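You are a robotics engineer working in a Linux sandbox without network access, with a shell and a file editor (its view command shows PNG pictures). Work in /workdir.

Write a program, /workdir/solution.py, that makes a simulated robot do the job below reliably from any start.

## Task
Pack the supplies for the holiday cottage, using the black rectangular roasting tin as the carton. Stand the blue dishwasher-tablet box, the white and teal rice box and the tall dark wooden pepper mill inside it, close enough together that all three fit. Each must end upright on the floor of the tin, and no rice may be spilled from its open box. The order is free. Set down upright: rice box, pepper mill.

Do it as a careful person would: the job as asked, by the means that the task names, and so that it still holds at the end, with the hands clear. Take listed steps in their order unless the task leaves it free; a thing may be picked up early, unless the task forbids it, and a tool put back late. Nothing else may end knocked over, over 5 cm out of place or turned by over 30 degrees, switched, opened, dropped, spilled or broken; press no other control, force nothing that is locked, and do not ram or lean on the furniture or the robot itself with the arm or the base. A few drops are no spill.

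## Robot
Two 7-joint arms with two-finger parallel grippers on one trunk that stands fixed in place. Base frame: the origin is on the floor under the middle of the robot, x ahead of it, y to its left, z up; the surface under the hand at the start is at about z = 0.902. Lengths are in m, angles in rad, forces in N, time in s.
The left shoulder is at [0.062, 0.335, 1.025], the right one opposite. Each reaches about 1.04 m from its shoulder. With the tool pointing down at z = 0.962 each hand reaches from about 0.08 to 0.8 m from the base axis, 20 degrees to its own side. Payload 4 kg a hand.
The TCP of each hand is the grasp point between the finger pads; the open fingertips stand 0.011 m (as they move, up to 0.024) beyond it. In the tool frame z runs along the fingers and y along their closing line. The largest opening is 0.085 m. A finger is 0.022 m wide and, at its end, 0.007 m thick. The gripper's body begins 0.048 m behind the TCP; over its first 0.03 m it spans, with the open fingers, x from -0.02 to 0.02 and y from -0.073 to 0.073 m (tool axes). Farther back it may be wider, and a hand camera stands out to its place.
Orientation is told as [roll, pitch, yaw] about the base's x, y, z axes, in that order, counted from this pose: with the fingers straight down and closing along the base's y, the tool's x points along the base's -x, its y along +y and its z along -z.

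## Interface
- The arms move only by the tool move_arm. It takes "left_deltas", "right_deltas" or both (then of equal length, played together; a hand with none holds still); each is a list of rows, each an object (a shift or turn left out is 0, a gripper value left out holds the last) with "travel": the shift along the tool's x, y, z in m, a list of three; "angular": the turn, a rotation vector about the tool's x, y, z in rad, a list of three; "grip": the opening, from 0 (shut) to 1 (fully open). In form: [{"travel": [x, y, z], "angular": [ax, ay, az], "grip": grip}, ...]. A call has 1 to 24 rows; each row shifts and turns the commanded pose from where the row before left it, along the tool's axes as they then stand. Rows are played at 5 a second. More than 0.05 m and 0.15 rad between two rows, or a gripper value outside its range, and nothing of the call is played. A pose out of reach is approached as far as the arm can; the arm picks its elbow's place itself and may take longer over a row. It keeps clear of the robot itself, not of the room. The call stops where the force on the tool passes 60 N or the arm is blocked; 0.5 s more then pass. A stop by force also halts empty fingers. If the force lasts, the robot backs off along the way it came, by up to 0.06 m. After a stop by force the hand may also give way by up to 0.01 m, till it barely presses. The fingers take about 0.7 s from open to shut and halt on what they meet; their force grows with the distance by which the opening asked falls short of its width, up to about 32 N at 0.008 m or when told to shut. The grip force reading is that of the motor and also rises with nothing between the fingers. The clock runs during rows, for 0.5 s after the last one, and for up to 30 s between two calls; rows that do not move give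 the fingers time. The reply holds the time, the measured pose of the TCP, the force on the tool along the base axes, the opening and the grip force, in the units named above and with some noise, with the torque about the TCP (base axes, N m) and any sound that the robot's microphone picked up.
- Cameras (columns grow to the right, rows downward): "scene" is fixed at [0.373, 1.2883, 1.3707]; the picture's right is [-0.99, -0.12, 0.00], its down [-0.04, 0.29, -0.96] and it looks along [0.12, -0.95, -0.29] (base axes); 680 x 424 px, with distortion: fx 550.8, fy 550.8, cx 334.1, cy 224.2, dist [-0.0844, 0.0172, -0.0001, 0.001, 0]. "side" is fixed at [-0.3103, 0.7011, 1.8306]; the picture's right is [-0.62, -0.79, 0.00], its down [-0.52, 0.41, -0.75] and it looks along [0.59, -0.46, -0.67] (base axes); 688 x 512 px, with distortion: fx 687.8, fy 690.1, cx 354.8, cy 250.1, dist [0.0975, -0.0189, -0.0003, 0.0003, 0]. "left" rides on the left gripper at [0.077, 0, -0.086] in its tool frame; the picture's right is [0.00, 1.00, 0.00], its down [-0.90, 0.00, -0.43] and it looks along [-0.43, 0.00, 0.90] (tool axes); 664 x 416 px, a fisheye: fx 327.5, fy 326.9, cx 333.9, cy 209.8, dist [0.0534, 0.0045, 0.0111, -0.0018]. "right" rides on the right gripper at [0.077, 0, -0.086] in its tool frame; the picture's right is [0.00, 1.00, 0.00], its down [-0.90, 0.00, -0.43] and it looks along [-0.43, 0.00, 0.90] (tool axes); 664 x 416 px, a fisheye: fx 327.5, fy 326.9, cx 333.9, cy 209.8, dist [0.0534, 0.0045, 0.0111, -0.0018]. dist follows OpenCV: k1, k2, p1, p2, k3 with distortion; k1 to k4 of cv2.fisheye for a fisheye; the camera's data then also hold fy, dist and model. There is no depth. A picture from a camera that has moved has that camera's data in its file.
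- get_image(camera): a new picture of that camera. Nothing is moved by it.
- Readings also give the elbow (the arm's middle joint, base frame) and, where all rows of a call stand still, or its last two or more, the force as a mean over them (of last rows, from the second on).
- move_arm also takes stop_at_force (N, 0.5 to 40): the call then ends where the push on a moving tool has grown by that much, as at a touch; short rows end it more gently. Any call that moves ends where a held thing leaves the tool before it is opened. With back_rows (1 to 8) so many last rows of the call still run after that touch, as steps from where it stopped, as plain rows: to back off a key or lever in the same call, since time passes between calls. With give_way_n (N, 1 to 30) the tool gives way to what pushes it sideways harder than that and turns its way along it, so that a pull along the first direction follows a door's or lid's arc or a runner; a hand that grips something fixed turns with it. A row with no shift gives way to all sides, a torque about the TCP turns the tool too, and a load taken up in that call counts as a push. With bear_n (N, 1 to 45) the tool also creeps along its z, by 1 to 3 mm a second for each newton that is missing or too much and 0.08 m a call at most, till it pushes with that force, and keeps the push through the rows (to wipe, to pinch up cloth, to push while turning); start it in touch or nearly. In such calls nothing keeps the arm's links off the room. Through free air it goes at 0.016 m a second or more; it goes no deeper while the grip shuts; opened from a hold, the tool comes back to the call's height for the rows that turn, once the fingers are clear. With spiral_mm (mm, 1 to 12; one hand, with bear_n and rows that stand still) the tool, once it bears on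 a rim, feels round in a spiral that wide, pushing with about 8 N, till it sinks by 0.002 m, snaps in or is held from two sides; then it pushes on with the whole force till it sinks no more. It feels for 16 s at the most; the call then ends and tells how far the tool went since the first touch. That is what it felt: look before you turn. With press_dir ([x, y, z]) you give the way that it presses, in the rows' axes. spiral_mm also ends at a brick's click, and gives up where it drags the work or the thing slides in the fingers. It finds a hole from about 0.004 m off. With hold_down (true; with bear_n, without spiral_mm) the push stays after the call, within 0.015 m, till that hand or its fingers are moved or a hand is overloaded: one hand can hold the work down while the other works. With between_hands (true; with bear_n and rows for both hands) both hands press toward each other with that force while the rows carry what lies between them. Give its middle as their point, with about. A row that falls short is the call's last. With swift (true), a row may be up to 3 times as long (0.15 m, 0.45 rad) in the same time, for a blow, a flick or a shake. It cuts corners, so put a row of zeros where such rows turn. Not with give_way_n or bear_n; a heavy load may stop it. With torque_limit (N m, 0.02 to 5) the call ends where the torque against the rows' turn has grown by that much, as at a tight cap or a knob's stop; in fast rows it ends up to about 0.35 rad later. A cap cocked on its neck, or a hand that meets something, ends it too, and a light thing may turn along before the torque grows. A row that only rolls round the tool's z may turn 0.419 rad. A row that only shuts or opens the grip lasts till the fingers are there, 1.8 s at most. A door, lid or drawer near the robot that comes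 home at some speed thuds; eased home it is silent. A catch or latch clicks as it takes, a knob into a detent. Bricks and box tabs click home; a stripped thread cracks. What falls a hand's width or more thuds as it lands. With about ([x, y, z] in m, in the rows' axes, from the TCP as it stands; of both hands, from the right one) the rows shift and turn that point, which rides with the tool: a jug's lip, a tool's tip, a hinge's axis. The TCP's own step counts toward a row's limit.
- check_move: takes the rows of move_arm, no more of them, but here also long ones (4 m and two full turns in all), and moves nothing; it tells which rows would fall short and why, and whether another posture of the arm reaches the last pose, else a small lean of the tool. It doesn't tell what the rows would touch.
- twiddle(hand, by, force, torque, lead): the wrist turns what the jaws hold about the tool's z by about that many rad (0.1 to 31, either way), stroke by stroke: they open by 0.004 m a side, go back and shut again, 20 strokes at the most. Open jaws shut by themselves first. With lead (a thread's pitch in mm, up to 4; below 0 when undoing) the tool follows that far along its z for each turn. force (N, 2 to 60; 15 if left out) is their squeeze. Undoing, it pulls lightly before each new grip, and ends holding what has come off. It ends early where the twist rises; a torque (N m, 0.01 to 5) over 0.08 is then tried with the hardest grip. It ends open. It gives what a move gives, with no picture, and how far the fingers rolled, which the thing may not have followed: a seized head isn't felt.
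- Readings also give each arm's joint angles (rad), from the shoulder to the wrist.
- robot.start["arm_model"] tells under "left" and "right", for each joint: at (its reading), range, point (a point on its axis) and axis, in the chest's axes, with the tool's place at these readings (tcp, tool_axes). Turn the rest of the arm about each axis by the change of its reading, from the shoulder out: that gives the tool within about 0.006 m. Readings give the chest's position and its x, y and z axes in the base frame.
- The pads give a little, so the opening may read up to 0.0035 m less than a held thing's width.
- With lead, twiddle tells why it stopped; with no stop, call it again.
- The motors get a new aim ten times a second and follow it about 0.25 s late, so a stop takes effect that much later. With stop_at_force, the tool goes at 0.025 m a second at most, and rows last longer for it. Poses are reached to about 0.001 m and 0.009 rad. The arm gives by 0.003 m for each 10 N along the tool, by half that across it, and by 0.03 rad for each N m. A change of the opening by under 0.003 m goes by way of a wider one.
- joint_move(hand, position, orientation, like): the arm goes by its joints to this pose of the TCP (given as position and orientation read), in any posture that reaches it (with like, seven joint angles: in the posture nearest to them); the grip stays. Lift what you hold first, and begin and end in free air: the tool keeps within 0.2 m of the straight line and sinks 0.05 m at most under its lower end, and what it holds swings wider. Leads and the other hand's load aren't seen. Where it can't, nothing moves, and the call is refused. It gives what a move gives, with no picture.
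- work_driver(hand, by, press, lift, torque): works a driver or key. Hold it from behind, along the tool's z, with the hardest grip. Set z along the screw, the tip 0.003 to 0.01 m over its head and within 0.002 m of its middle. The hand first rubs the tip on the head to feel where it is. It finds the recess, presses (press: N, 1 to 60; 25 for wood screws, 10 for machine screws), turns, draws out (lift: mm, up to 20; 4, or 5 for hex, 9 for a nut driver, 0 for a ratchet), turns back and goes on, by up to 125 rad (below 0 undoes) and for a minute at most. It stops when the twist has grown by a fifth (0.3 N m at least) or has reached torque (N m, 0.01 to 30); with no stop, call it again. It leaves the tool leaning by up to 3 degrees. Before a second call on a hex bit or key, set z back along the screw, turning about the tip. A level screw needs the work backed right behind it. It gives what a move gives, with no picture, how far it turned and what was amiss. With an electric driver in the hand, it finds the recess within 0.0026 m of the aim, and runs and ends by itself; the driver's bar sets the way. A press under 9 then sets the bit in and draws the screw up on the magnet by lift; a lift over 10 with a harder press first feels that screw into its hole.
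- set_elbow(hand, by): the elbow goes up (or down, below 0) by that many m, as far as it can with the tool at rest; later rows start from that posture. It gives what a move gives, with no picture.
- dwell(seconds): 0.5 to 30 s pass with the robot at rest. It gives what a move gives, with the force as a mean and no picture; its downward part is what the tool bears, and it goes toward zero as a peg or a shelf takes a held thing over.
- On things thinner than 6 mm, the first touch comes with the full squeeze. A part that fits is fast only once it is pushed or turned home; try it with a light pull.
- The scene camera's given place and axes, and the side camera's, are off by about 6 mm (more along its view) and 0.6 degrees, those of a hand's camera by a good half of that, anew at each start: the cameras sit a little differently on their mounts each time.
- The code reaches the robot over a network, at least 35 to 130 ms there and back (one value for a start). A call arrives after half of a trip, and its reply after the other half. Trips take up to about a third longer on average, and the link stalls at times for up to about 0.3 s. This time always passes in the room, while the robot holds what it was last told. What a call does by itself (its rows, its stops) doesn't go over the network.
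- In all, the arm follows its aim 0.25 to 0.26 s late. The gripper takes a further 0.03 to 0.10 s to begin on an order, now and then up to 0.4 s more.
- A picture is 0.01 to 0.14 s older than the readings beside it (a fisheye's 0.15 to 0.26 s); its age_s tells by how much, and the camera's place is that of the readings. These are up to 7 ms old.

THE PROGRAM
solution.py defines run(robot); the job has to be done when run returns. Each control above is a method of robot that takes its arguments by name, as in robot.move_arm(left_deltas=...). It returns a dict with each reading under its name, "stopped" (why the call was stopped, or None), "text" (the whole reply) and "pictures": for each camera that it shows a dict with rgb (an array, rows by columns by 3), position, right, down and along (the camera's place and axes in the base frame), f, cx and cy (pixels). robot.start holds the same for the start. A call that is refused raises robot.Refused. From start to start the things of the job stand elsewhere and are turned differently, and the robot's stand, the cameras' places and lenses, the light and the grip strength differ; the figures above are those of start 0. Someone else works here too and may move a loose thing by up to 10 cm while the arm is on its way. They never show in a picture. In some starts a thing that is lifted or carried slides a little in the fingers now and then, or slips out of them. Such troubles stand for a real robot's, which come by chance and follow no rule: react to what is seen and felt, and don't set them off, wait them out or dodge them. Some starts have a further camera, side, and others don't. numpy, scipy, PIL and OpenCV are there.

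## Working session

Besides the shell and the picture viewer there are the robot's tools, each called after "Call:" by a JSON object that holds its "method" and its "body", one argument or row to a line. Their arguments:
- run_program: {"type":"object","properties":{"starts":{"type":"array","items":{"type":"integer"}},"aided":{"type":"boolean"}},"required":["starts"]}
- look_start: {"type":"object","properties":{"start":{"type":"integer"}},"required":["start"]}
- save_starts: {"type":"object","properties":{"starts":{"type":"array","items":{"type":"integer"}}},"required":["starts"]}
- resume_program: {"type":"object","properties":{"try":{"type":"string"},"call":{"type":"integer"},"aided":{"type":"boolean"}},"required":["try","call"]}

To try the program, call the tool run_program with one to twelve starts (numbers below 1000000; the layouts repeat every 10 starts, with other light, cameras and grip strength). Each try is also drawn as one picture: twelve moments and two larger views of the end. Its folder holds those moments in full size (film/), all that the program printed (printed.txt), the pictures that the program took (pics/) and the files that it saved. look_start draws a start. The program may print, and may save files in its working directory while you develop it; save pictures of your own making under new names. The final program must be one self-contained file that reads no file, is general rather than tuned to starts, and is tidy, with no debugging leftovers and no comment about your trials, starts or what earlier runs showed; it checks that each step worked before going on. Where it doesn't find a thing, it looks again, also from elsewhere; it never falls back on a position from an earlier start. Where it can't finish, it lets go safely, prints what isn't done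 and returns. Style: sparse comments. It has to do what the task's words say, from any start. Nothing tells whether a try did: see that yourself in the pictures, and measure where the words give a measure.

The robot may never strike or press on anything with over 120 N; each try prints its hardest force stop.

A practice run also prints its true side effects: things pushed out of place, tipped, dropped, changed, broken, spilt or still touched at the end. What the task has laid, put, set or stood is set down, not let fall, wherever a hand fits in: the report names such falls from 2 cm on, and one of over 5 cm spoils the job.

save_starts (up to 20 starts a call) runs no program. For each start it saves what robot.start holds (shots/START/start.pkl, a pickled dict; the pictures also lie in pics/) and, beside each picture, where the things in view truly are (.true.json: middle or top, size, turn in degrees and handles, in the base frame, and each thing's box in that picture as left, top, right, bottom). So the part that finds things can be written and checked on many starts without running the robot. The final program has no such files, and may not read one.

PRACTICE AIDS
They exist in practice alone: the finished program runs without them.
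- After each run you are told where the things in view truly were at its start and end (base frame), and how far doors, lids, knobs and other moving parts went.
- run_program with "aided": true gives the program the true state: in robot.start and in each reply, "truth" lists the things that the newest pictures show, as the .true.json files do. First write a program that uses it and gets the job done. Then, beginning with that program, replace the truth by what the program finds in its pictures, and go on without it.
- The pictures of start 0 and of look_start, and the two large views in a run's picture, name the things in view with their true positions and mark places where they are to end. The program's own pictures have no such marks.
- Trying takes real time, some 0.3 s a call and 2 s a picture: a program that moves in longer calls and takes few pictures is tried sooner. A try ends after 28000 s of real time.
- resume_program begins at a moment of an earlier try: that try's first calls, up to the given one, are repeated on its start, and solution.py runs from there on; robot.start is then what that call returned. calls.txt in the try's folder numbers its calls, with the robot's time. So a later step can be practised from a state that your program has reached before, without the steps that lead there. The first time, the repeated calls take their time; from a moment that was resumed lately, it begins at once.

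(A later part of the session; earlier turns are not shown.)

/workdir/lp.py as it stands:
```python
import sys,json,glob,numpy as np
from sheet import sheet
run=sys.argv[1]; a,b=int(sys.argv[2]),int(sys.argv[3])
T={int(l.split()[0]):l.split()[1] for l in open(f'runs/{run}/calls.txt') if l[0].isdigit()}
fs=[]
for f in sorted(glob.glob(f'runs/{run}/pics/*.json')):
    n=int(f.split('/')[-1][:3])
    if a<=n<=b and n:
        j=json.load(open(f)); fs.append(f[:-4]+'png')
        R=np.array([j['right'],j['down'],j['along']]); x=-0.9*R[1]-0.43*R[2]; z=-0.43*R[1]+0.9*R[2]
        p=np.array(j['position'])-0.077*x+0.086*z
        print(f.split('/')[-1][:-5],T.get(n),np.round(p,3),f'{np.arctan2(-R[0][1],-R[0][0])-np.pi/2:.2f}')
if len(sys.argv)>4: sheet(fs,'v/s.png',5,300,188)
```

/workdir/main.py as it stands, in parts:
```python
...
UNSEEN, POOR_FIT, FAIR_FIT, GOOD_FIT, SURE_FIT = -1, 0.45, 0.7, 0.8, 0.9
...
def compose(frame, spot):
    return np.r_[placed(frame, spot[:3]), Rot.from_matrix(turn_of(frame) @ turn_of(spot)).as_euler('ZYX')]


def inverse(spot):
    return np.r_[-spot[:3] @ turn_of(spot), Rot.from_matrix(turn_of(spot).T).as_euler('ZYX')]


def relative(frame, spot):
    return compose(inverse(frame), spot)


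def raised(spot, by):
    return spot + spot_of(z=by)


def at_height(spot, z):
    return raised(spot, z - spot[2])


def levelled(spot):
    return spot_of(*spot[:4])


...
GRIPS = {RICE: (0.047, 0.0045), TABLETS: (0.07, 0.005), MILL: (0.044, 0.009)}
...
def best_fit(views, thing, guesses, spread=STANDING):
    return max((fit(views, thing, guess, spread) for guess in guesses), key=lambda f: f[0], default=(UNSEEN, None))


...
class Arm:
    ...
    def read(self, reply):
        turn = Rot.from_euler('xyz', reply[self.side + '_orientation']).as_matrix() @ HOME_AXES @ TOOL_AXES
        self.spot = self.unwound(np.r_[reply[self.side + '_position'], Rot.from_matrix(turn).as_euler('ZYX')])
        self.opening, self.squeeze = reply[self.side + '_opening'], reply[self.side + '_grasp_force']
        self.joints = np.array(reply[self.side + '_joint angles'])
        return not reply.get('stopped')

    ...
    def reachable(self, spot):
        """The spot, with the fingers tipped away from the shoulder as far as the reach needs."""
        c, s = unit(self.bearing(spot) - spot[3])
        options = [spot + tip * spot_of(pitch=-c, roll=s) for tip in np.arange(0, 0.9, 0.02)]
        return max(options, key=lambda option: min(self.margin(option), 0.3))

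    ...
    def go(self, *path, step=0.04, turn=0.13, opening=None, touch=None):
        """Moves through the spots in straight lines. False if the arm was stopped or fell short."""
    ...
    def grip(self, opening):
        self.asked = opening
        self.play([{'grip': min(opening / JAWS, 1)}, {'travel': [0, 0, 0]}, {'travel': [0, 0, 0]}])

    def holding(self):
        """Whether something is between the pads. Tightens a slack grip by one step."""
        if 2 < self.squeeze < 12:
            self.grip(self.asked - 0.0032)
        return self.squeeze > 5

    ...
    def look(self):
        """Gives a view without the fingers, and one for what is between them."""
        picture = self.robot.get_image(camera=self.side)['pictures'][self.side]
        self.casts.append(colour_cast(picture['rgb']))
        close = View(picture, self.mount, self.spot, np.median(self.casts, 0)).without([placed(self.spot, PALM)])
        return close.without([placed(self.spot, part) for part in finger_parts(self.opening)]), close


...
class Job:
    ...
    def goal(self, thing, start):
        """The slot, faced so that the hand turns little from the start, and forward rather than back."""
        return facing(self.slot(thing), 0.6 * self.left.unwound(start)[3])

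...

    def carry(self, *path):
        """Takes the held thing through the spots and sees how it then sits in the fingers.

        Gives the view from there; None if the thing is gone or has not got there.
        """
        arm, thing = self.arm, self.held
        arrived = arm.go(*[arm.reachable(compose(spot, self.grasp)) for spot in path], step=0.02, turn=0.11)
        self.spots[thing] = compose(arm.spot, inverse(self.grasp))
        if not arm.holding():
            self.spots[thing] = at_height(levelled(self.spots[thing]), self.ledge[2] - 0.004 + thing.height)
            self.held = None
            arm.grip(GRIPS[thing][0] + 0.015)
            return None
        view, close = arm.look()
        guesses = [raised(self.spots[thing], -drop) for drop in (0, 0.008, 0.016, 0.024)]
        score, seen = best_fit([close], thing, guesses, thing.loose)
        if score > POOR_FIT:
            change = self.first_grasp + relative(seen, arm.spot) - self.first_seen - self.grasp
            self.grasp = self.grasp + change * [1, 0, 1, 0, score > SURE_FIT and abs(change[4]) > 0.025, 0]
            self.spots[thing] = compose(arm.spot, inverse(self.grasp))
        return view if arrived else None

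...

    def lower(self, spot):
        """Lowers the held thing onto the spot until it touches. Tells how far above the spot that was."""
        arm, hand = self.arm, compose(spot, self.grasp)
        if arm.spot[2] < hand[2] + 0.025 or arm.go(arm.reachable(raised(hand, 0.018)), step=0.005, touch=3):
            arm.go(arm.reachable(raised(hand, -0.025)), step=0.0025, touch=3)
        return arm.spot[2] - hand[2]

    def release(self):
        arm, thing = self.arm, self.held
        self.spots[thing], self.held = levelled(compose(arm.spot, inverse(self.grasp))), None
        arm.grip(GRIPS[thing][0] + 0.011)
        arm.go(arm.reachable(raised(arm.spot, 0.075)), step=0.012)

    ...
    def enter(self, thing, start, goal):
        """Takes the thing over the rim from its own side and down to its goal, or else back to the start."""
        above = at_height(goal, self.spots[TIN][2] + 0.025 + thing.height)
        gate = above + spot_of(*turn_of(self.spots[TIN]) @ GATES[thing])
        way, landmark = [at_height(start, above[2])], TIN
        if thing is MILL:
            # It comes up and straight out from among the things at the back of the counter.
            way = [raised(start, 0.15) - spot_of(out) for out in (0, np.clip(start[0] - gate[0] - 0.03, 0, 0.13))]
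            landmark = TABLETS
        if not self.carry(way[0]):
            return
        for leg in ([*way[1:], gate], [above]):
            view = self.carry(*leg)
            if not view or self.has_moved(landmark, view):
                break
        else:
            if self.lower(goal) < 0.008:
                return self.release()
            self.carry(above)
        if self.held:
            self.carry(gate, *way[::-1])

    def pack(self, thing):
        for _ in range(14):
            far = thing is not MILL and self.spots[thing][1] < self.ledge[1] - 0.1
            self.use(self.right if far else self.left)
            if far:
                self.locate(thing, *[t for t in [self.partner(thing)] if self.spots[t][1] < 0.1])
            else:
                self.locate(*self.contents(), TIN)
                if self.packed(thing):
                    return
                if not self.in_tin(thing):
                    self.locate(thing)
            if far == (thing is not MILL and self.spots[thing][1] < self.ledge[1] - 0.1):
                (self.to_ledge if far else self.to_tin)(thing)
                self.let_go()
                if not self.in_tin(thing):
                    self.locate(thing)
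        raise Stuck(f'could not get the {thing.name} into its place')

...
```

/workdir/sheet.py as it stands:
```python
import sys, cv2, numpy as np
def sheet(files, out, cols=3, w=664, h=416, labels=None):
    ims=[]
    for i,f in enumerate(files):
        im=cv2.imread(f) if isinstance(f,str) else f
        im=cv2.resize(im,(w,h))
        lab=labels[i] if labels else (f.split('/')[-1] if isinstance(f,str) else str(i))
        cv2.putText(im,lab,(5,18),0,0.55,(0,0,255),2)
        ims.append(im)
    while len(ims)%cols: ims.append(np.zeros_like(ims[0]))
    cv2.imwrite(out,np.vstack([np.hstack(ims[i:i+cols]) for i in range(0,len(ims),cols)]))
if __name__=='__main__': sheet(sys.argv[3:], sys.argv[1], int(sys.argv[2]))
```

View /workdir/v/s.png

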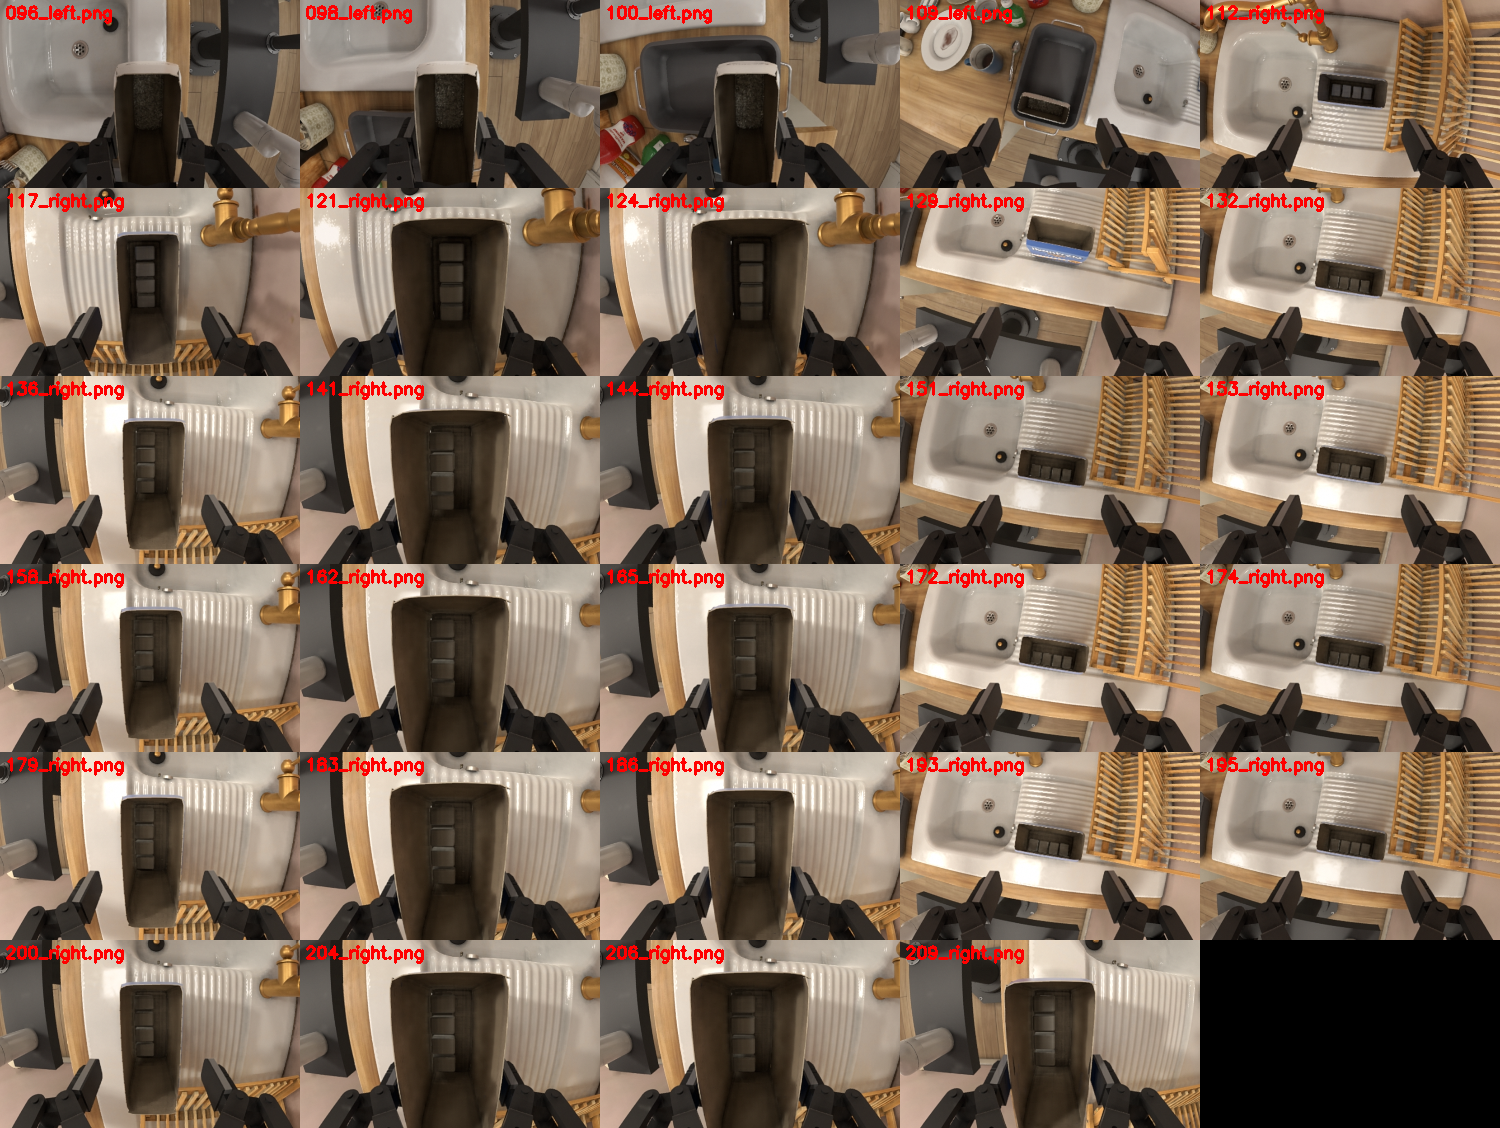

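```bash
cd /workdir && cat > t25.py <<'E'
import re,glob
rows=[]
for f in sorted(glob.glob('runs/0*/dev.txt')):
    cur=None
    for l in open(f):
        m=re.search(r' pick \((\w+)',l)
        if m: cur=dict(f=f[5:-8],th=m.group(1),t=float(l.split()[0]),g=[],sl=[],fz=[],gr=[]); rows.append(cur)
        if cur is None: continue
        m=re.search(r' grip ([\d.]+) -> o([\d.]+) g([\d.]+)',l)
        if m and float(m.group(3))>2: cur['gr'].append(float(m.group(3)))
        m=re.search(r' go (\w+).* F\[(.*)\] o([\d.]+) g([\d.]+)',l)
        if m and float(m.group(4))>2: cur['g'].append(float(m.group(4))); cur['fz'].append(float(m.group(2).split(',')[2])); cur['side']=m.group(1)
        m=re.search(r'carry (GONE)? slide \[(\S+) \S+ (\S+)',l)
        if m: cur['sl'].append(float(m.group(3)))
import numpy as np
for th in ('tablet','rice'):
    R=[r for r in rows if r['th']==th and r['sl'] and r['gr']]
    print(th,len(R),'weight',np.median([np.median(r['fz']) for r in R if r['fz']]))
    for lo,hi in ((0,12),(12,14),(14,16),(16,18),(18,20),(20,40)):
        S=[r for r in R if lo<=r['gr'][-1]<hi]
        print(lo,hi,len(S),'first-lift slides',sum(r['sl'][0]>10 for r in S),'later max',sorted([round(max(r['sl'])) for r in S if r['sl'][0]<=10]))
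    for r in R:
        if max(r['sl'])>10: print('  ',r['f'],r['t'],r['gr'],r['g'][:4],r['fz'][:4],np.round(r['sl']))
E
python t25.py
```

```text
tablet 86 weight -1.7
0 12 5 first-lift slides 5 later max []
12 14 4 first-lift slides 0 later max [0, 6, 7, 18]
14 16 9 first-lift slides 3 later max [0, 0, 0, 1, 1, 1]
16 18 10 first-lift slides 1 later max [0, 0, 1, 1, 1, 1, 2, 4, 12]
18 20 23 first-lift slides 0 later max [0, 0, 0, 0, 0, 0, 0, 0, 0, 0, 1, 1, 1, 1, 1, 1, 1, 3, 3, 10, 12, 13, 24]
20 40 35 first-lift slides 0 later max [0, 0, 0, 0, 0, 0, 0, 0, 0, 0, 0, 0, 0, 1, 1, 1, 1, 1, 1, 1, 1, 1, 1, 1, 1, 1, 1, 3, 4, 4, 5, 5, 5, 5, 6]
   007_start1 247.5 [12.6, 19.4] [19.5, 19.6, 19.3, 19.1] [-1.2, -1.2, -1.8, -1.9] [ 0.  0.  1.  7. 24.]
   007_start7 231.1 [13.7] [13.7, 13.2, 13.6, 12.6] [-1.3, -2.5, -1.5, -1.1] [ 0. 11. 11. 18. 18.]
   007_start8 236.6 [17.2] [4.8, 4.6] [1.4, 0.6] [19.]
   007_start9 219.1 [19.5] [19.0, 19.7, 19.3, 19.7] [-1.0, -1.8, -1.9, -2.6] [-0.  7. 13.]
   007_start9 271.8 [19.3] [19.7, 19.1, 19.7, 19.6] [-1.7, -1.8, -1.9, -2.5] [ 0.  6.  6. 12. 11.]
   009_start7 180.6 [18.2, 11.5] [3.2, 11.9] [-0.4, 0.3] [27.]
   009_start7 212.8 [17.7, 11.5] [3.6, 11.3] [0.0, 1.4] [27.]
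   009_start7 246.1 [13.9, 11.8] [3.8, 11.8] [1.2, -0.4] [26.]
   012_start7 250.8 [13.2, 11.7] [3.4, 11.5] [1.5, 0.0] [21.]
   012_start7 290.3 [13.2, 11.7] [3.6, 11.4] [2.5, -1.7] [20.]
   015_start79 262.6 [18.3, 14.8] [4.5, 14.4] [1.4, -2.1] [20.]
   017_start80 270.5 [17.3] [17.5, 17.1, 17.2, 16.5] [-1.7, -1.3, -1.7, 0.5] [-0.  5. 12.]
   017_start80 329.7 [16.9, 14.7] [4.1, 14.2] [3.2, 0.1] [21.]
   017_start80 377.6 [19.4] [18.5, 18.6, 18.3, 18.9] [-1.3, -1.4, -2.1, -1.7] [ 0.  3.  3. 10. 10.]
   017_start88 242.3 [22.4, 15.8] [3.5, 15.2] [2.8, -0.2] [28.]
rice 85 weight -1.3
0 12 0 first-lift slides 0 later max []
12 14 11 first-lift slides 0 later max [0, 0, 0, 0, 0, 0, 1, 1, 1, 3, 5]
14 16 20 first-lift slides 2 later max [0, 0, 0, 0, 0, 0, 0, 1, 1, 1, 1, 1, 1, 5, 6, 6, 9, 13]
16 18 18 first-lift slides 0 later max [0, 0, 0, 0, 0, 0, 0, 0, 1, 1, 1, 1, 3, 4, 4, 4, 5, 9]
18 20 27 first-lift slides 2 later max [0, 0, 0, 0, 0, 0, 0, 0, 0, 0, 0, 0, 0, 0, 0, 0, 1, 1, 1, 1, 1, 1, 1, 1, 19]
20 40 9 first-lift slides 1 later max [0, 0, 0, 0, 1, 1, 1, 6]
   007_start9 125.3 [18.2] [18.7, 18.0] [1.6, -0.1] [21.]
   015_start72 143.6 [15.7] [15.9, 16.2, 16.1, 16.3] [-1.3, -1.6, -1.8, -1.3] [ 0.  0.  7. 12. 13.]
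   015_start76 93.4 [21.3, 19.2] [21.5, 6.9, 18.8] [-2.2, -0.5, -0.4] [-0. 19.]
   015_start76 199.5 [20.8] [20.4, 21.0] [2.6, 0.1] [21.]
   018_start1 96.7 [10.9, 19.4] [19.8, 20.2] [-0.8, -0.5] [27.]
   018_start88 97.2 [15.2] [15.3, 15.9] [0.2, 0.6] [24.]
   018_start88 133.9 [15.1] [16.3, 15.8] [0.2, 0.5] [25.]
```

```bash
cd /workdir && for s in 302 304 307; do echo == $s; python lp.py 019_start$s 38 400 | awk '{printf "%s %s %s %s %s %s | ", substr($1,1,5), $2, $3,$4,$5,$6} END{print ""}' | sed 's/\[//g; s/\]//g; s/ 0\./ ./g; s/-0\./-./g' | tr '|' '\n' | awk '$5<1.2{printf "%s %s %s %s %s; ",$1,$2,$3,$4,$5} END{print ""}'; done
```

```text
== 302
053_r 127.9 .498 -.323 1.108; 058_r 141.1 .499 -.323 1.042; 060_r 142.9 .498 -.323 1.068; 063_r 149.4 .398 -.323 1.069; 065_r 152.7 .398 -.002 1.069; 086_l 192.4 .397 -.02 1.12; 091_l 202.9 .396 -.021 1.053; 093_l 205.6 .395 -.021 1.073; 095_l 213.9 .397 .15 1.071; 098_l 220.0 .398 .15 1.137; 100_l 221.3 .389 .245 1.138; 102_l 224.9 .391 .392 1.139; 119_r 255.2 .639 -.326 1.113; 123_r 261.8 .641 -.328 1.049; 127_r 270.6 .64 -.326 1.077; 140_r 299.1 .636 -.324 1.114; 145_r 309.3 .637 -.325 1.049; 147_r 311.4 .637 -.325 1.074; 149_r 314.9 .397 -.324 1.075; 152_r 318.4 .397 -.02 1.076; 171_l 355.3 .396 -.022 1.125; 175_l 361.2 .397 -.02 1.06; 177_l 364.4 .396 -.021 1.079; 180_l 370.7 .397 .15 1.078; 195_l 396.3 .395 .152 1.125; 200_l 408.5 .395 .151 1.06; 202_l 412.4 .394 .151 1.079; 204_l 417.4 .396 .151 1.078; 218_l 442.3 .389 .153 1.125; 222_l 448.1 .39 .153 1.06; 225_l 454.8 .388 .152 1.078; 227_l 458.1 .397 .151 1.077; 229_l 462.4 .397 .15 1.142; 231_l 464.4 .509 .212 1.146; 233_l 470.9 .508 .362 1.149; 249_l 501.4 .793 .432 1.158; 254_l 513.4 .821 .432 1.08; 256_l 515.0 .821 .431 1.102; 271_l None .791 .433 1.158; 275_l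 None .821 .43 1.078; 277_l None .821 .431 1.098; 283_l None .616 .451 1.17; 285_l None .541 .429 1.17;     ; 
== 304
053_r 127.3 .44 -.277 1.108; 058_r 138.1 .44 -.276 1.044; 060_r 140.1 .439 -.276 1.069; 063_r 147.4 .346 -.283 1.07; 065_r 150.2 .347 -.02 1.07; 086_l 191.9 .347 -.022 1.119; 091_l 204.4 .348 -.023 1.053; 093_l 206.1 .348 -.024 1.073; 114_l 246.6 .349 -.022 1.119; 119_l 260.2 .35 -.023 1.053; 121_l 262.1 .35 -.023 1.073; 123_l 268.0 .346 .149 1.071; 125_l 270.2 .347 .149 1.14; 128_l 274.6 .34 .291 1.141; 130_l 278.8 .339 .44 1.141; 146_r 309.9 .56 -.275 1.115; 151_r 323.9 .559 -.275 1.049; 153_r 325.5 .559 -.274 1.074; 155_r 327.5 .347 -.275 1.075; 158_r 333.5 .346 -.02 1.075; 179_l 377.6 .348 -.021 1.124; 183_l 382.3 .349 -.02 1.059; 186_l 385.8 .349 -.02 1.078; 188_l 392.6 .347 .15 1.077; 190_l 395.3 .348 .151 1.14; 192_l 400.2 .458 .258 1.141; 194_l 404.0 .457 .407 1.141; 211_l None .742 .479 1.156; 215_l None .772 .481 1.077; 217_l None .772 .48 1.095; 223_l None .565 .502 1.17; 225_l None .491 .478 1.171;     ; 
== 307
050_r 118.6 .49 -.275 1.11; 055_r 128.2 .489 -.274 1.045; 057_r 133.8 .488 -.274 1.071; 060_r 137.5 .397 -.281 1.071; 062_r 141.2 .398 -.021 1.071; 086_l 188.4 .399 -.022 1.118; 091_l 199.3 .398 -.024 1.054; 093_l 201.2 .399 -.024 1.074; 095_l 209.4 .397 .15 1.072; 098_l 215.5 .397 .15 1.135; 100_l 217.6 .379 .253 1.141; 102_l 219.9 .355 .401 1.14; 119_r 255.7 .649 -.298 1.117; 124_r 268.1 .649 -.299 1.051; 126_r 270.0 .649 -.299 1.076; 128_r 275.8 .398 -.235 1.077; 130_r 277.8 .396 -.021 1.078; 152_l 324.2 .399 -.02 1.126; 157_l 330.0 .399 -.021 1.059; 159_l 338.9 .4 -.02 1.078; 161_l 341.5 .396 .15 1.076; 163_l 347.4 .398 .149 1.141; 165_l 349.6 .502 .239 1.141; 168_l 353.7 .477 .388 1.146; 172_l 361.2 .478 .387 1.146; 176_l 369.2 .397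 .15 1.153; 193_l 402.8 .399 .149 1.124; 197_l 408.2 .398 .149 1.059; 199_l 414.1 .399 .149 1.079; 201_l 416.9 .397 .149 1.077; 203_l 421.8 .397 .15 1.141; 206_l 428.6 .502 .238 1.142; 208_l 434.3 .479 .388 1.141; 224_l None .792 .48 1.158; 229_l None .822 .481 1.077; 231_l None .822 .48 1.098; 235_l None .568 .496 1.167; 237_l None .499 .462 1.172;     ; 
```

```bash
cd /workdir && python - <<'E'
from sheet import sheet
p='runs/019_start307/pics/'
sheet([p+f'{n}_left.png' for n in (161,165,168,172,176,208)],'v/s.png',3,498,312)
E
sed -n 165,178p runs/019_start307/calls.txt
```

```text
165 349.6 s get_image
166 351.7 s move_arm
167 351.8 s get_image
168 353.7 s move_arm
169 353.8 s get_image
170 356.2 s move_arm
171 356.3 s get_image
172 361.2 s move_arm
173 361.2 s get_image
174 364.5 s move_arm
175 364.6 s get_image
176 369.2 s move_arm
177 371.8 s move_arm
178 373.2 s move_arm
```

View /workdir/v/s.png

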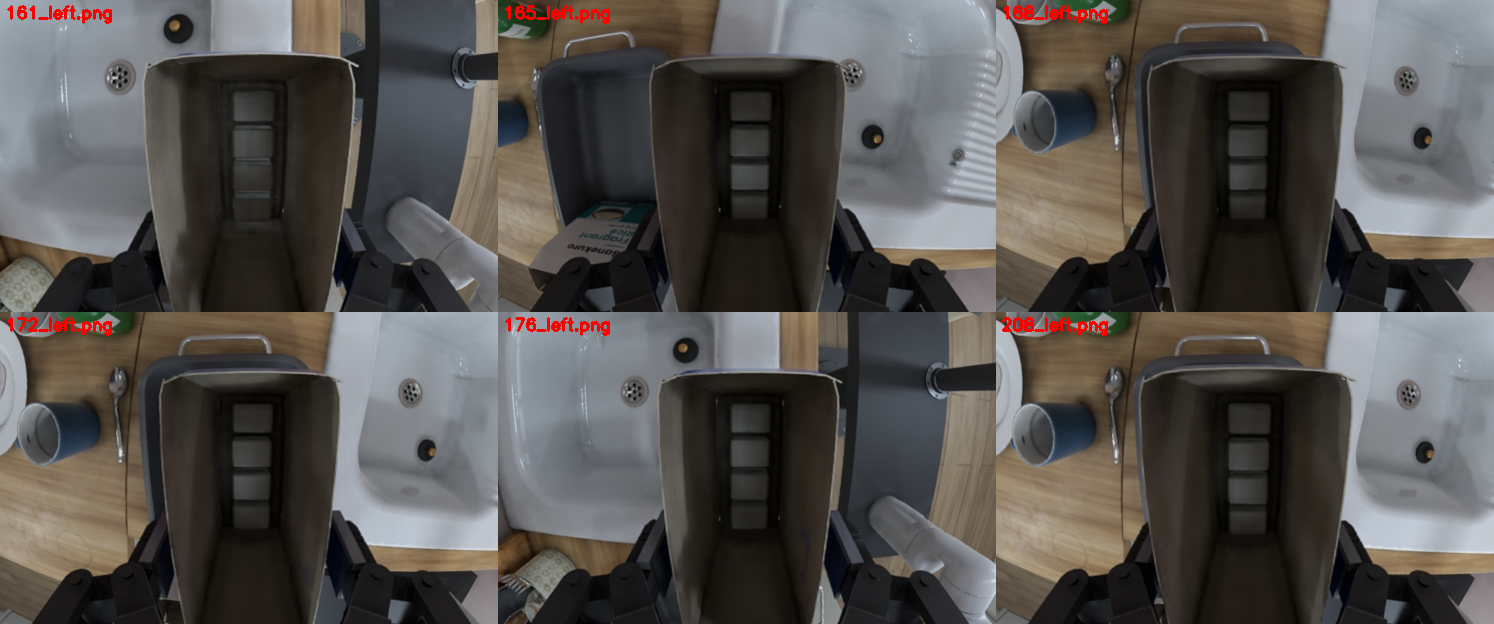

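```bash
cd /workdir && python - <<'E'
s=open('main.py').read()
old=s[s.index('    def carry(self, *path):'):s.index('    def lower(self, spot):')]
new='''    def inspect(self):
        """Sees how the held thing sits in the fingers. Gives the view; None if the thing is gone."""
        arm, thing = self.arm, self.held
        self.spots[thing] = compose(arm.spot, inverse(self.grasp))
        if not arm.holding():
            print(f'The {thing.name} has slipped out of the fingers.')
            self.spots[thing] = at_height(levelled(self.spots[thing]), self.ledge[2] - 0.004 + thing.height)
            self.held = None
            arm.grip(GRIPS[thing][0] + 0.015)
            return None
        view, close = arm.look()
        guesses = [raised(self.spots[thing], -drop) for drop in (0, 0.008, 0.016, 0.024)]
        score, seen = best_fit([close], thing, guesses, thing.loose)
        if score > POOR_FIT:
            change = self.first_grasp + relative(seen, arm.spot) - self.first_seen - self.grasp
            self.grasp = self.grasp + change * [1, 0, 1, 0, score > SURE_FIT and abs(change[4]) > 0.025, 0]
            self.spots[thing] = compose(arm.spot, inverse(self.grasp))
        return view

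    def carry(self, *path):
        """Takes the held thing through the spots. Gives the view from there; None if it has not got there."""
        if not self.held:
            return None
        arrived = self.arm.go(*[self.arm.reachable(compose(spot, self.grasp)) for spot in path], step=0.02, turn=0.11)
        view = self.inspect()
        return view if arrived else None

    def carry_low(self, *path, slack=0.012):
        """Carries just above a surface. None too if the thing has slid so far that it must be taken afresh."""
        view = self.carry(*[raised(spot, 0.02) for spot in path])
        slide = self.grasp - self.first_grasp
        if np.linalg.norm(slide[:3]) < slack and abs(slide[4]) < 0.08:
            return view
        print('The load has slid in the fingers and is taken afresh.')
        return None

'''
s=s.replace(old,new)
old=s[s.index('            if self.lower(goal) < 0.008:'):s.index('    def pack(self, thing):')]
new='''            # An early touch is the floor too, if the thing has slid down by as much.
            if self.lower(goal) < 0.008 or self.inspect() and self.spots[thing][2] < goal[2] + 0.005:
                return self.release()
            self.carry(above)
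        self.carry(gate, *way[::-1])

'''
s=s.replace(old,new)
s=s.replace('for _ in range(14):','for _ in range(20):')
open('main.py','w').write(s)
E
sed -n '/def enter/,/def pack/p' main.py
```

```text
    def enter(self, thing, start, goal):
        """Takes the thing over the rim from its own side and down to its goal, or else back to the start."""
        above = at_height(goal, self.spots[TIN][2] + 0.025 + thing.height)
        gate = above + spot_of(*turn_of(self.spots[TIN]) @ GATES[thing])
        way, landmark = [at_height(start, above[2])], TIN
        if thing is MILL:
            # It comes up and straight out from among the things at the back of the counter.
            way = [raised(start, 0.15) - spot_of(out) for out in (0, np.clip(start[0] - gate[0] - 0.03, 0, 0.13))]
            landmark = TABLETS
        if not self.carry(way[0]):
            return
        for leg in ([*way[1:], gate], [above]):
            view = self.carry(*leg)
            if not view or self.has_moved(landmark, view):
                break
        else:
            # An early touch is the floor too, if the thing has slid down by as much.
            if self.lower(goal) < 0.008 or self.inspect() and self.spots[thing][2] < goal[2] + 0.005:
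                return self.release()
            self.carry(above)
        self.carry(gate, *way[::-1])

    def pack(self, thing):
```

```bash
cd /workdir && python - <<'E'
s=open('main.py').read()
s=s.replace('''        view = self.carry(*[raised(spot, 0.02) for spot in path])
        slide = self.grasp - self.first_grasp
''','''        thing, view = self.held, self.carry(*[raised(spot, 0.02) for spot in path])
        slide = self.grasp - self.first_grasp
''').replace("print('The load has slid in the fingers and is taken afresh.')","print(f'The {thing.name} has slid in the fingers and is taken afresh.')")
open('main.py','w').write(s)
E
cat > exp_tail.py <<'E'

def run(robot):
    arm=Arm(robot,'left')
    def tell(tag):
        r=robot.get_image(camera='left')
        print(tag,np.round(arm.spot,3),arm.opening,arm.squeeze,[(t['centre'],t['tilt']) for t in r['truth'] if t['name']=='pepper mill'])
    if ASK: arm.grip(ASK); tell('grip')
    ok=arm.go(arm.reachable(at_height(arm.spot,1.226)),step=STEP)
    tell(ok); robot.dwell(seconds=1.5); tell('end')
E
(cat main.py; echo "ASK,STEP=0,0.02"; cat exp_tail.py) > solution.py
```

```text
(no output)
```

Call:
{"method": "resume_program", "body": {
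  "try": "017_start88",
  "call": 249,
  "aided": true
}}

```text
start 88: the program ran to its end; ended at 514 s after 4 calls; force stops 0; side effects: none; picture: runs/020_start88/film.png
truly, at the start (base frame, m): dishwasher tablet box middle [0.609, -0.252, 0.991], turned -13.0 degrees; roasting tin top [0.48, 0.39, 0.908], turned 0.0 degrees; fragrant rice box middle [0.49, -0.327, 0.99], turned -90.0 degrees; pepper mill middle [0.822, 0.431, 0.981], turned -90.0 degrees; dish rack middle [0.671, -0.619, 1.049], turned -90.0 degrees; dish rack wing middle [0.676, -0.601, 1.04], turned to -0.0 degrees (shut 72.0, open 0.0); cup shelf middle [0.679, -0.468, 0.965], turned to -0.0 degrees (shut 85.0, open 0.0); roasting tin middle [0.48, 0.39, 0.936], turned 0.0 degrees; dishwasher tablet middle [0.593, -0.249, 0.928], turned -13.0 degrees; table spoon middle [0.751, 0.343, 0.99], turned 129.0 degrees; small whisk middle [0.751, 0.332, 1.004], turned -69.0 degrees; dishwasher tablet middle [0.625, -0.256, 0.928], turned -13.0 degrees; dishwasher tablet middle [0.656, -0.264, 0.928], turned -13.0 degrees; teaspoon middle [0.5, 0.535, 0.911], turned 5.0 degrees; bowl scraper middle [0.776, 0.318, 0.997], turned -64.0 degrees; soap dispenser pump middle [0.64, 0.58, 1.062], slid to -0.0 (shut 0.0, open 0.013)
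truly, at the end (base frame, m): dishwasher tablet box middle [0.507, 0.361, 0.995], turned 0.0 degrees; roasting tin top [0.48, 0.39, 0.908], turned 0.0 degrees; fragrant rice box middle [0.39, 0.39, 0.993], turned -90.0 degrees; pepper mill middle [0.827, 0.468, 0.981], turned -103.0 degrees; pepper mill head middle [0.827, 0.468, 1.087], turned to -0.7 degrees (shut 0.0, open 360.0); washing-up liquid cap middle [0.735, 0.515, 1.12], turned -55.0 degrees; chopping board middle [0.878, 0.46, 1.053], turned -90.0 degrees; small whisk middle [0.751, 0.332, 1.004], turned -69.0 degrees; washing-up liquid middle [0.735, 0.515, 1.015], turned -55.0 degrees; wooden spatula middle [0.825, 0.303, 1.036], turned -62.0 degrees; slim spoon middle [0.797, 0.304, 1.004], turned 104.0 degrees; bowl scraper middle [0.776, 0.318, 0.997], turned -64.0 degrees; fork middle [0.766, 0.369, 0.984], turned -38.0 degrees; table spoon middle [0.751, 0.343, 0.99], turned 129.0 degrees; spray bottle trigger middle [0.776, 0.678, 1.129], turned to -0.0 degrees (shut 0.0, open 20.0); slotted turner middle [0.811, 0.291, 1.025], turned -120.0 degrees
truly, parts that move: dish rack wing turns from 72 (shut) to 0 (open) degrees: -0 at the start, -0 to -0 on the way, -0 at the end; cup shelf turns from 85 (shut) to 0 (open) degrees: -0 at the start, -0 to -0 on the way, -0 at the end; soap dispenser pump slides from 0 (shut) to 13 (open) mm: -0 at the start, -0 to -0 on the way, -0 at the end; tap spout turns from 0 (shut) to 40 (open) degrees: -0 at the start, -0 to -0 on the way, -0 at the end; spray bottle trigger turns from 0 (shut) to 20 (open) degrees: -0 at the start, -0 to -0 on the way, -0 at the end; pepper mill head turns from 0 (shut) to 360 (open) degrees: -0 at the start, -0.7 to -0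 on the way, -0.7 at the end; tap lever turns from 0 (shut) to 30 (open) degrees: 0 at the start, 0 to 0 on the way, 0 at the end; tap heat collar turns from 0 (shut) to 70 (open) degrees: 0 at the start, 0 to 0 on the way, 0 at the end
False [ 8.190e-01  4.570e-01  1.192e+00 -2.000e-03 -7.540e-01  1.000e-03] 0.0347 0.0 [([0.827, 0.468, 0.981], 0)]
end [ 8.190e-01  4.570e-01  1.192e+00 -2.000e-03 -7.540e-01  1.000e-03] 0.0347 0.0 [([0.827, 0.468, 0.981], 0)]
```

```bash
cd /workdir && sed -i 's/np.round(arm.spot,3)/np.round(arm.spot[:3],3)/' exp_tail.py && (cat main.py; echo "ASK,STEP=0.0405,0.02"; cat exp_tail.py) > solution.py
```

```text
(no output)
```

Call:
{"method": "resume_program", "body": {
  "try": "017_start88",
  "call": 249,
  "aided": true
}}

```text
start 88: the program ran to its end; ended at 515 s after 6 calls; force stops 0; side effects: none; picture: runs/021_start88/film.png
truly, at the start (base frame, m): dishwasher tablet box middle [0.609, -0.252, 0.991], turned -13.0 degrees; roasting tin top [0.48, 0.39, 0.908], turned 0.0 degrees; fragrant rice box middle [0.49, -0.327, 0.99], turned -90.0 degrees; pepper mill middle [0.822, 0.431, 0.981], turned -90.0 degrees; dish rack middle [0.671, -0.619, 1.049], turned -90.0 degrees; dish rack wing middle [0.676, -0.601, 1.04], turned to -0.0 degrees (shut 72.0, open 0.0); cup shelf middle [0.679, -0.468, 0.965], turned to -0.0 degrees (shut 85.0, open 0.0); roasting tin middle [0.48, 0.39, 0.936], turned 0.0 degrees; dishwasher tablet middle [0.593, -0.249, 0.928], turned -13.0 degrees; table spoon middle [0.751, 0.343, 0.99], turned 129.0 degrees; small whisk middle [0.751, 0.332, 1.004], turned -69.0 degrees; dishwasher tablet middle [0.625, -0.256, 0.928], turned -13.0 degrees; dishwasher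 tablet middle [0.656, -0.264, 0.928], turned -13.0 degrees; teaspoon middle [0.5, 0.535, 0.911], turned 5.0 degrees; bowl scraper middle [0.776, 0.318, 0.997], turned -64.0 degrees; soap dispenser pump middle [0.64, 0.58, 1.062], slid to -0.0 (shut 0.0, open 0.013)
truly, at the end (base frame, m): dishwasher tablet box middle [0.507, 0.361, 0.995], turned 0.0 degrees; fragrant rice box middle [0.39, 0.39, 0.993], turned -90.0 degrees; pepper mill middle [0.828, 0.468, 0.981], turned -97.0 degrees; pepper mill head middle [0.828, 0.468, 1.087], turned to -0.7 degrees (shut 0.0, open 360.0); washing-up liquid cap middle [0.735, 0.515, 1.12], turned -55.0 degrees; chopping board middle [0.878, 0.46, 1.053], turned -90.0 degrees; small whisk middle [0.751, 0.332, 1.004], turned -69.0 degrees; washing-up liquid middle [0.735, 0.515, 1.015], turned -55.0 degrees; wooden spatula middle [0.825, 0.303, 1.036], turned -62.0 degrees; slim spoon middle [0.797, 0.304, 1.004], turned 104.0 degrees; bowl scraper middle [0.776, 0.318, 0.997], turned -64.0 degrees; fork middle [0.766, 0.369, 0.984], turned -38.0 degrees; table spoon middle [0.751, 0.343, 0.99], turned 129.0 degrees; spray bottle trigger middle [0.776, 0.678, 1.129], turned to -0.0 degrees (shut 0.0, open 20.0); slotted turner middle [0.811, 0.291, 1.025], turned -120.0 degrees; coffee spoon middle [0.782, 0.352, 0.961], turned 115.0 degrees
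truly, parts that move: dish rack wing turns from 72 (shut) to 0 (open) degrees: -0 at the start, -0 to -0 on the way, -0 at the end; cup shelf turns from 85 (shut) to 0 (open) degrees: -0 at the start, -0 to -0 on the way, -0 at the end; soap dispenser pump slides from 0 (shut) to 13 (open) mm: -0 at the start, -0 to -0 on the way, -0 at the end; pepper mill head turns from 0 (shut) to 360 (open) degrees: -0.7 at the start, -0.7 to -0.7 on the way, -0.7 at the end; spray bottle trigger turns from 0 (shut) to 20 (open) degrees: -0 at the start, -0 to -0 on the way, -0 at the end
grip [0.82  0.457 1.098] 0.0446 14.0 [([0.827, 0.455, 1.001], 2)]
False [0.818 0.456 1.193] 0.0404 0.0 [([0.828, 0.468, 0.981], 0)]
end [0.818 0.456 1.193] 0.0404 0.0 [([0.828, 0.468, 0.981], 0)]
```

```bash
cd /workdir && cat main.py devtail.py > solution.py
python -c "import main"
```

```text
(no output)
```

Call:
{"method": "run_program", "body": {
  "starts": [310,311,312,313,314,315,316,317,318,319,323,326],
  "aided": true
}}

```text
start 310: the program ran to its end; ended at 607 s after 293 calls; force stops 0; side effects: none; picture: runs/022_start310/film.png
truly, at the start (base frame, m): dishwasher tablet box middle [0.613, -0.297, 0.992], turned 101.0 degrees; roasting tin top [0.43, 0.39, 0.908], turned 0.0 degrees; fragrant rice box middle [0.478, -0.226, 0.989], turned 12.0 degrees; pepper mill middle [0.772, 0.431, 0.981], turned -90.0 degrees; tap spout middle [0.714, -0.159, 1.16], turned to -0.0 degrees (shut 0.0, open 40.0); roasting tin middle [0.43, 0.39, 0.936], turned 0.0 degrees; dishwasher tablet middle [0.604, -0.251, 0.928], turned 101.0 degrees; tap lever middle [0.731, -0.141, 1.01], turned to 0.0 degrees (shut 0.0, open 30.0); dishwasher tablet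 middle [0.61, -0.282, 0.928], turned 101.0 degrees; tap heat collar middle [0.731, -0.172, 0.975], turned to 0.0 degrees (shut 0.0, open 70.0); sink plug middle [0.475, -0.08, 0.751], turned -90.0 degrees; table spoon middle [0.701, 0.343, 0.99], turned 129.0 degrees; small whisk middle [0.701, 0.332, 1.004], turned -69.0 degrees; teaspoon middle [0.45, 0.535, 0.911], turned 5.0 degrees; soap dispenser pump middle [0.59, 0.58, 1.062], slid to -0.0 (shut 0.0, open 0.013); mug middle [0.42, 0.62, 0.951], turned 110.0 degrees
truly, at the end (base frame, m): dishwasher tablet box middle [0.461, 0.36, 0.995], turned 180.0 degrees; roasting tin top [0.43, 0.39, 0.908], turned 0.0 degrees; fragrant rice box middle [0.341, 0.392, 0.993], turned 90.0 degrees; pepper mill middle [0.492, 0.431, 0.985], turned -173.0 degrees; pepper mill head middle [0.492, 0.431, 1.091], turned to -0.0 degrees (shut 0.0, open 360.0); washing-up liquid cap middle [0.685, 0.515, 1.12], turned -55.0 degrees; small whisk middle [0.701, 0.332, 1.004], turned -69.0 degrees; tap spout middle [0.714, -0.159, 1.16], turned to -0.0 degrees (shut 0.0, open 40.0); dishwasher tablet middle [0.445, 0.36, 0.932], turned 180.0 degrees; dishwasher tablet middle [0.477, 0.359, 0.932], turned -180.0 degrees; dishwasher tablet middle [0.414, 0.359, 0.932], turned 180.0 degrees; table spoon middle [0.701, 0.343, 0.99], turned 129.0 degrees; dishwasher tablet middle [0.508, 0.36, 0.932], turned -180.0 degrees; roasting tin middle [0.43, 0.39, 0.936], turned 0.0 degrees; soap dispenser pump middle [0.59, 0.58, 1.062], slid to -0.0 (shut 0.0, open 0.013); bowl scraper middle [0.726, 0.318, 0.997], turned -64.0 degrees
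truly, parts that move: tap spout turns from 0 (shut) to 40 (open) degrees: -0 at the start, -0 to -0 on the way, -0 at the end; tap lever turns from 0 (shut) to 30 (open) degrees: 0 at the start, 0 to 0 on the way, 0 at the end; tap heat collar turns from 0 (shut) to 70 (open) degrees: 0 at the start, 0 to 0 on the way, 0 at the end; soap dispenser pump slides from 0 (shut) to 13 (open) mm: -0 at the start, -0 to -0 on the way, -0 at the end; pepper mill head turns from 0 (shut) to 360 (open) degrees: -0 at the start, -0 to -0 on the way, -0 at the end; cup shelf turns from 85 (shut) to 0 (open) degrees: -0 at the start, -0 to -0 on the way, -0 at the end; spray bottle trigger turns from 0 (shut) to 20 (open) degrees: -0 at the start, -0 to -0 on the way, -0 at the end; dish rack wing turns from 72 (shut) to 0 (open) degrees: -0 at the start, -0 to -0 on the way, -0 at the end
All three stand in the tin. looks 85 t 606.9 picks 10 short 0 swings 15 moved 0

start 311: the program ran to its end; ended at 395 s after 175 calls; force stops 0; side effects: none; picture: runs/022_start311/film.png
truly, at the start (base frame, m): dishwasher tablet box middle [0.69, -0.259, 0.992], turned -90.0 degrees; roasting tin top [0.53, 0.44, 0.908], turned 0.0 degrees; fragrant rice box middle [0.58, -0.302, 0.99], turned 168.0 degrees; pepper mill middle [0.872, 0.481, 0.981], turned -90.0 degrees; roasting tin middle [0.53, 0.44, 0.936], turned 0.0 degrees; tap spout middle [0.814, -0.11, 1.16], turned to -0.0 degrees (shut 0.0, open 40.0); dishwasher tablet middle [0.69, -0.212, 0.928], turned -90.0 degrees; dishwasher tablet middle [0.69, -0.212, 0.914], turned -90.0 degrees; dishwasher tablet middle [0.69, -0.244, 0.928], turned -90.0 degrees; dishwasher tablet middle [0.69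, -0.244, 0.914], turned -90.0 degrees; tap lever middle [0.831, -0.091, 1.01], turned to 0.0 degrees (shut 0.0, open 30.0); dishwasher tablet middle [0.69, -0.276, 0.929], turned -90.0 degrees; dishwasher tablet middle [0.69, -0.276, 0.915], turned -90.0 degrees; sink plug middle [0.575, -0.03, 0.751], turned -90.0 degrees; tap heat collar middle [0.831, -0.122, 0.975], turned to 0.0 degrees (shut 0.0, open 70.0); teaspoon middle [0.55, 0.585, 0.911], turned 5.0 degrees
truly, at the end (base frame, m): dishwasher tablet box middle [0.557, 0.409, 0.995], turned 0.0 degrees; roasting tin top [0.53, 0.44, 0.908], turned 0.0 degrees; fragrant rice box middle [0.441, 0.444, 0.993], turned 90.0 degrees; pepper mill middle [0.592, 0.48, 0.985], turned -168.0 degrees; pepper mill head middle [0.592, 0.48, 1.091], turned to 1.4 degrees (shut 0.0, open 360.0); dishwasher tablet middle [0.509, 0.409, 0.932], turned 0.0 degrees; dishwasher tablet middle [0.541, 0.409, 0.932], turned 0.0 degrees; dishwasher tablet middle [0.509, 0.409, 0.918], turned 0.0 degrees; dishwasher tablet middle [0.573, 0.409, 0.932], turned 0.0 degrees; roasting tin middle [0.53, 0.44, 0.936], turned 0.0 degrees; dishwasher tablet middle [0.541, 0.409, 0.918], turned 0.0 degrees; dishwasher tablet middle [0.605, 0.409, 0.932], turned 0.0 degrees; dishwasher tablet middle [0.573, 0.409, 0.918], turned 0.0 degrees; small whisk middle [0.801, 0.382, 1.004], turned -69.0 degrees; table spoon middle [0.801, 0.393, 0.99], turned 129.0 degrees; dish rack wing middle [0.726, -0.551, 1.04], turned to -0.0 degrees (shut 72.0, open 0.0)
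truly, parts that move: tap spout turns from 0 (shut) to 40 (open) degrees: -0 at the start, -0 to -0 on the way, -0 at the end; tap lever turns from 0 (shut) to 30 (open) degrees: 0 at the start, 0 to 0 on the way, 0 at the end; tap heat collar turns from 0 (shut) to 70 (open) degrees: 0 at the start, 0 to 0 on the way, 0 at the end; soap dispenser pump slides from 0 (shut) to 13 (open) mm: -0 at the start, -0 to -0 on the way, -0 at the end; dish rack wing turns from 72 (shut) to 0 (open) degrees: -0 at the start, -0 to -0 on the way, -0 at the end; cup shelf turns from 85 (shut) to 0 (open) degrees: -0 at the start, -0 to -0 on the way, -0 at the end; pepper mill head turns from 0 (shut) to 360 (open) degrees: -0 at the start, -0 to 1.4 on the way, 1.4 at the end; spray bottle trigger turns from 0 (shut) to 20 (open) degrees: -0 at the start, -0 to -0 on the way, -0 at the end
All three stand in the tin. looks 55 t 394.9 picks 5 short 0 swings 7 moved 0

start 312: the program ran to its end; ended at 384 s after 175 calls; force stops 0; side effects: none; picture: runs/022_start312/film.png
truly, at the start (base frame, m): dishwasher tablet box middle [0.642, -0.328, 0.992], turned -142.0 degrees; roasting tin top [0.48, 0.39, 0.908], turned 0.0 degrees; fragrant rice box middle [0.501, -0.344, 0.99], turned -81.0 degrees; pepper mill middle [0.822, 0.431, 0.981], turned -90.0 degrees; roasting tin middle [0.48, 0.39, 0.936], turned 0.0 degrees; teaspoon middle [0.5, 0.535, 0.911], turned 5.0 degrees; mug middle [0.47, 0.62, 0.951], turned 110.0 degrees; soap dispenser pump middle [0.64, 0.58, 1.062], slid to -0.0 (shut 0.0, open 0.013); table spoon middle [0.751, 0.343, 0.99], turned 129.0 degrees; small whisk middle [0.751, 0.332, 1.004], turned -69.0 degrees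; soap dispenser middle [0.64, 0.57, 0.972], turned -90.0 degrees; washing-up liquid cap middle [0.735, 0.515, 1.12], turned -55.0 degrees; fork middle [0.766, 0.368, 0.984], turned -38.0 degrees; bowl scraper middle [0.776, 0.318, 0.997], turned -64.0 degrees; washing-up liquid middle [0.735, 0.515, 1.015], turned -55.0 degrees; sink plug middle [0.525, -0.08, 0.751], turned -90.0 degrees
truly, at the end (base frame, m): dishwasher tablet box middle [0.509, 0.359, 0.995], turned 0.0 degrees; roasting tin top [0.48, 0.39, 0.908], turned 0.0 degrees; fragrant rice box middle [0.391, 0.391, 0.993], turned -90.0 degrees; pepper mill middle [0.541, 0.431, 0.985], turned -173.0 degrees; pepper mill head middle [0.541, 0.431, 1.091], turned to -0.0 degrees (shut 0.0, open 360.0); dishwasher tablet middle [0.462, 0.359, 0.932], turned 0.0 degrees; dishwasher tablet middle [0.494, 0.359, 0.932], turned 0.0 degrees; dishwasher tablet middle [0.525, 0.359, 0.932], turned 0.0 degrees; roasting tin middle [0.48, 0.39, 0.936], turned 0.0 degrees; dishwasher tablet middle [0.558, 0.358, 0.932], turned -1.0 degrees; dishwasher tablet middle [0.525, 0.359, 0.918], turned 0.0 degrees; washing-up liquid cap middle [0.735, 0.515, 1.12], turned -55.0 degrees; small whisk middle [0.751, 0.332, 1.004], turned -69.0 degrees; tap spout middle [0.764, -0.16, 1.16], turned to -0.0 degrees (shut 0.0, open 40.0); soap dispenser pump middle [0.64, 0.58, 1.062], slid to -0.0 (shut 0.0, open 0.013); table spoon middle [0.751, 0.343, 0.99], turned 129.0 degrees
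truly, parts that move: soap dispenser pump slides from 0 (shut) to 13 (open) mm: -0 at the start, -0 to -0 on the way, -0 at the end; tap spout turns from 0 (shut) to 40 (open) degrees: -0 at the start, -0 to -0 on the way, -0 at the end; pepper mill head turns from 0 (shut) to 360 (open) degrees: -0 at the start, -0 to -0 on the way, -0 at the end; cup shelf turns from 85 (shut) to 0 (open) degrees: -0 at the start, -0 to -0 on the way, -0 at the end; dish rack wing turns from 72 (shut) to 0 (open) degrees: -0 at the start, -0 to -0 on the way, -0 at the end; spray bottle trigger turns from 0 (shut) to 20 (open) degrees: -0 at the start, -0 to -0 on the way, -0 at the end; tap lever turns from 0 (shut) to 30 (open) degrees: 0 at the start, 0 to 0 on the way, 0 at the end; tap heat collar turns from 0 (shut) to 70 (open) degrees: 0 at the start, 0 to 0 on the way, 0 at the end
All three stand in the tin. looks 55 t 383.8 picks 5 short 0 swings 7 moved 0

start 313: the program ran to its end; ended at 494 s after 235 calls; force stops 0; side effects: none; picture: runs/022_start313/film.png
truly, at the start (base frame, m): dishwasher tablet box middle [0.601, -0.28, 0.992], turned -112.0 degrees; roasting tin top [0.48, 0.39, 0.908], turned 0.0 degrees; fragrant rice box middle [0.49, -0.327, 0.99], turned -90.0 degrees; pepper mill middle [0.822, 0.431, 0.981], turned -90.0 degrees; roasting tin middle [0.48, 0.39, 0.936], turned 0.0 degrees; dishwasher tablet middle [0.619, -0.237, 0.928], turned -112.0 degrees; dishwasher tablet middle [0.619, -0.237, 0.914], turned -112.0 degrees; tap spout middle [0.764, -0.16, 1.16], turned to -0.0 degrees (shut 0.0, open 40.0); dishwasher tablet middle [0.607, -0.266, 0.928], turned -112.0 degrees; dishwasher tablet middle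 [0.607, -0.266, 0.914], turned -112.0 degrees; dishwasher tablet middle [0.595, -0.296, 0.928], turned -112.0 degrees; teaspoon middle [0.5, 0.535, 0.911], turned 5.0 degrees; soap dispenser pump middle [0.64, 0.58, 1.062], slid to -0.0 (shut 0.0, open 0.013); mug middle [0.47, 0.62, 0.951], turned 110.0 degrees; tap lever middle [0.781, -0.141, 1.01], turned to 0.0 degrees (shut 0.0, open 30.0); washing-up liquid cap middle [0.735, 0.515, 1.12], turned -55.0 degrees
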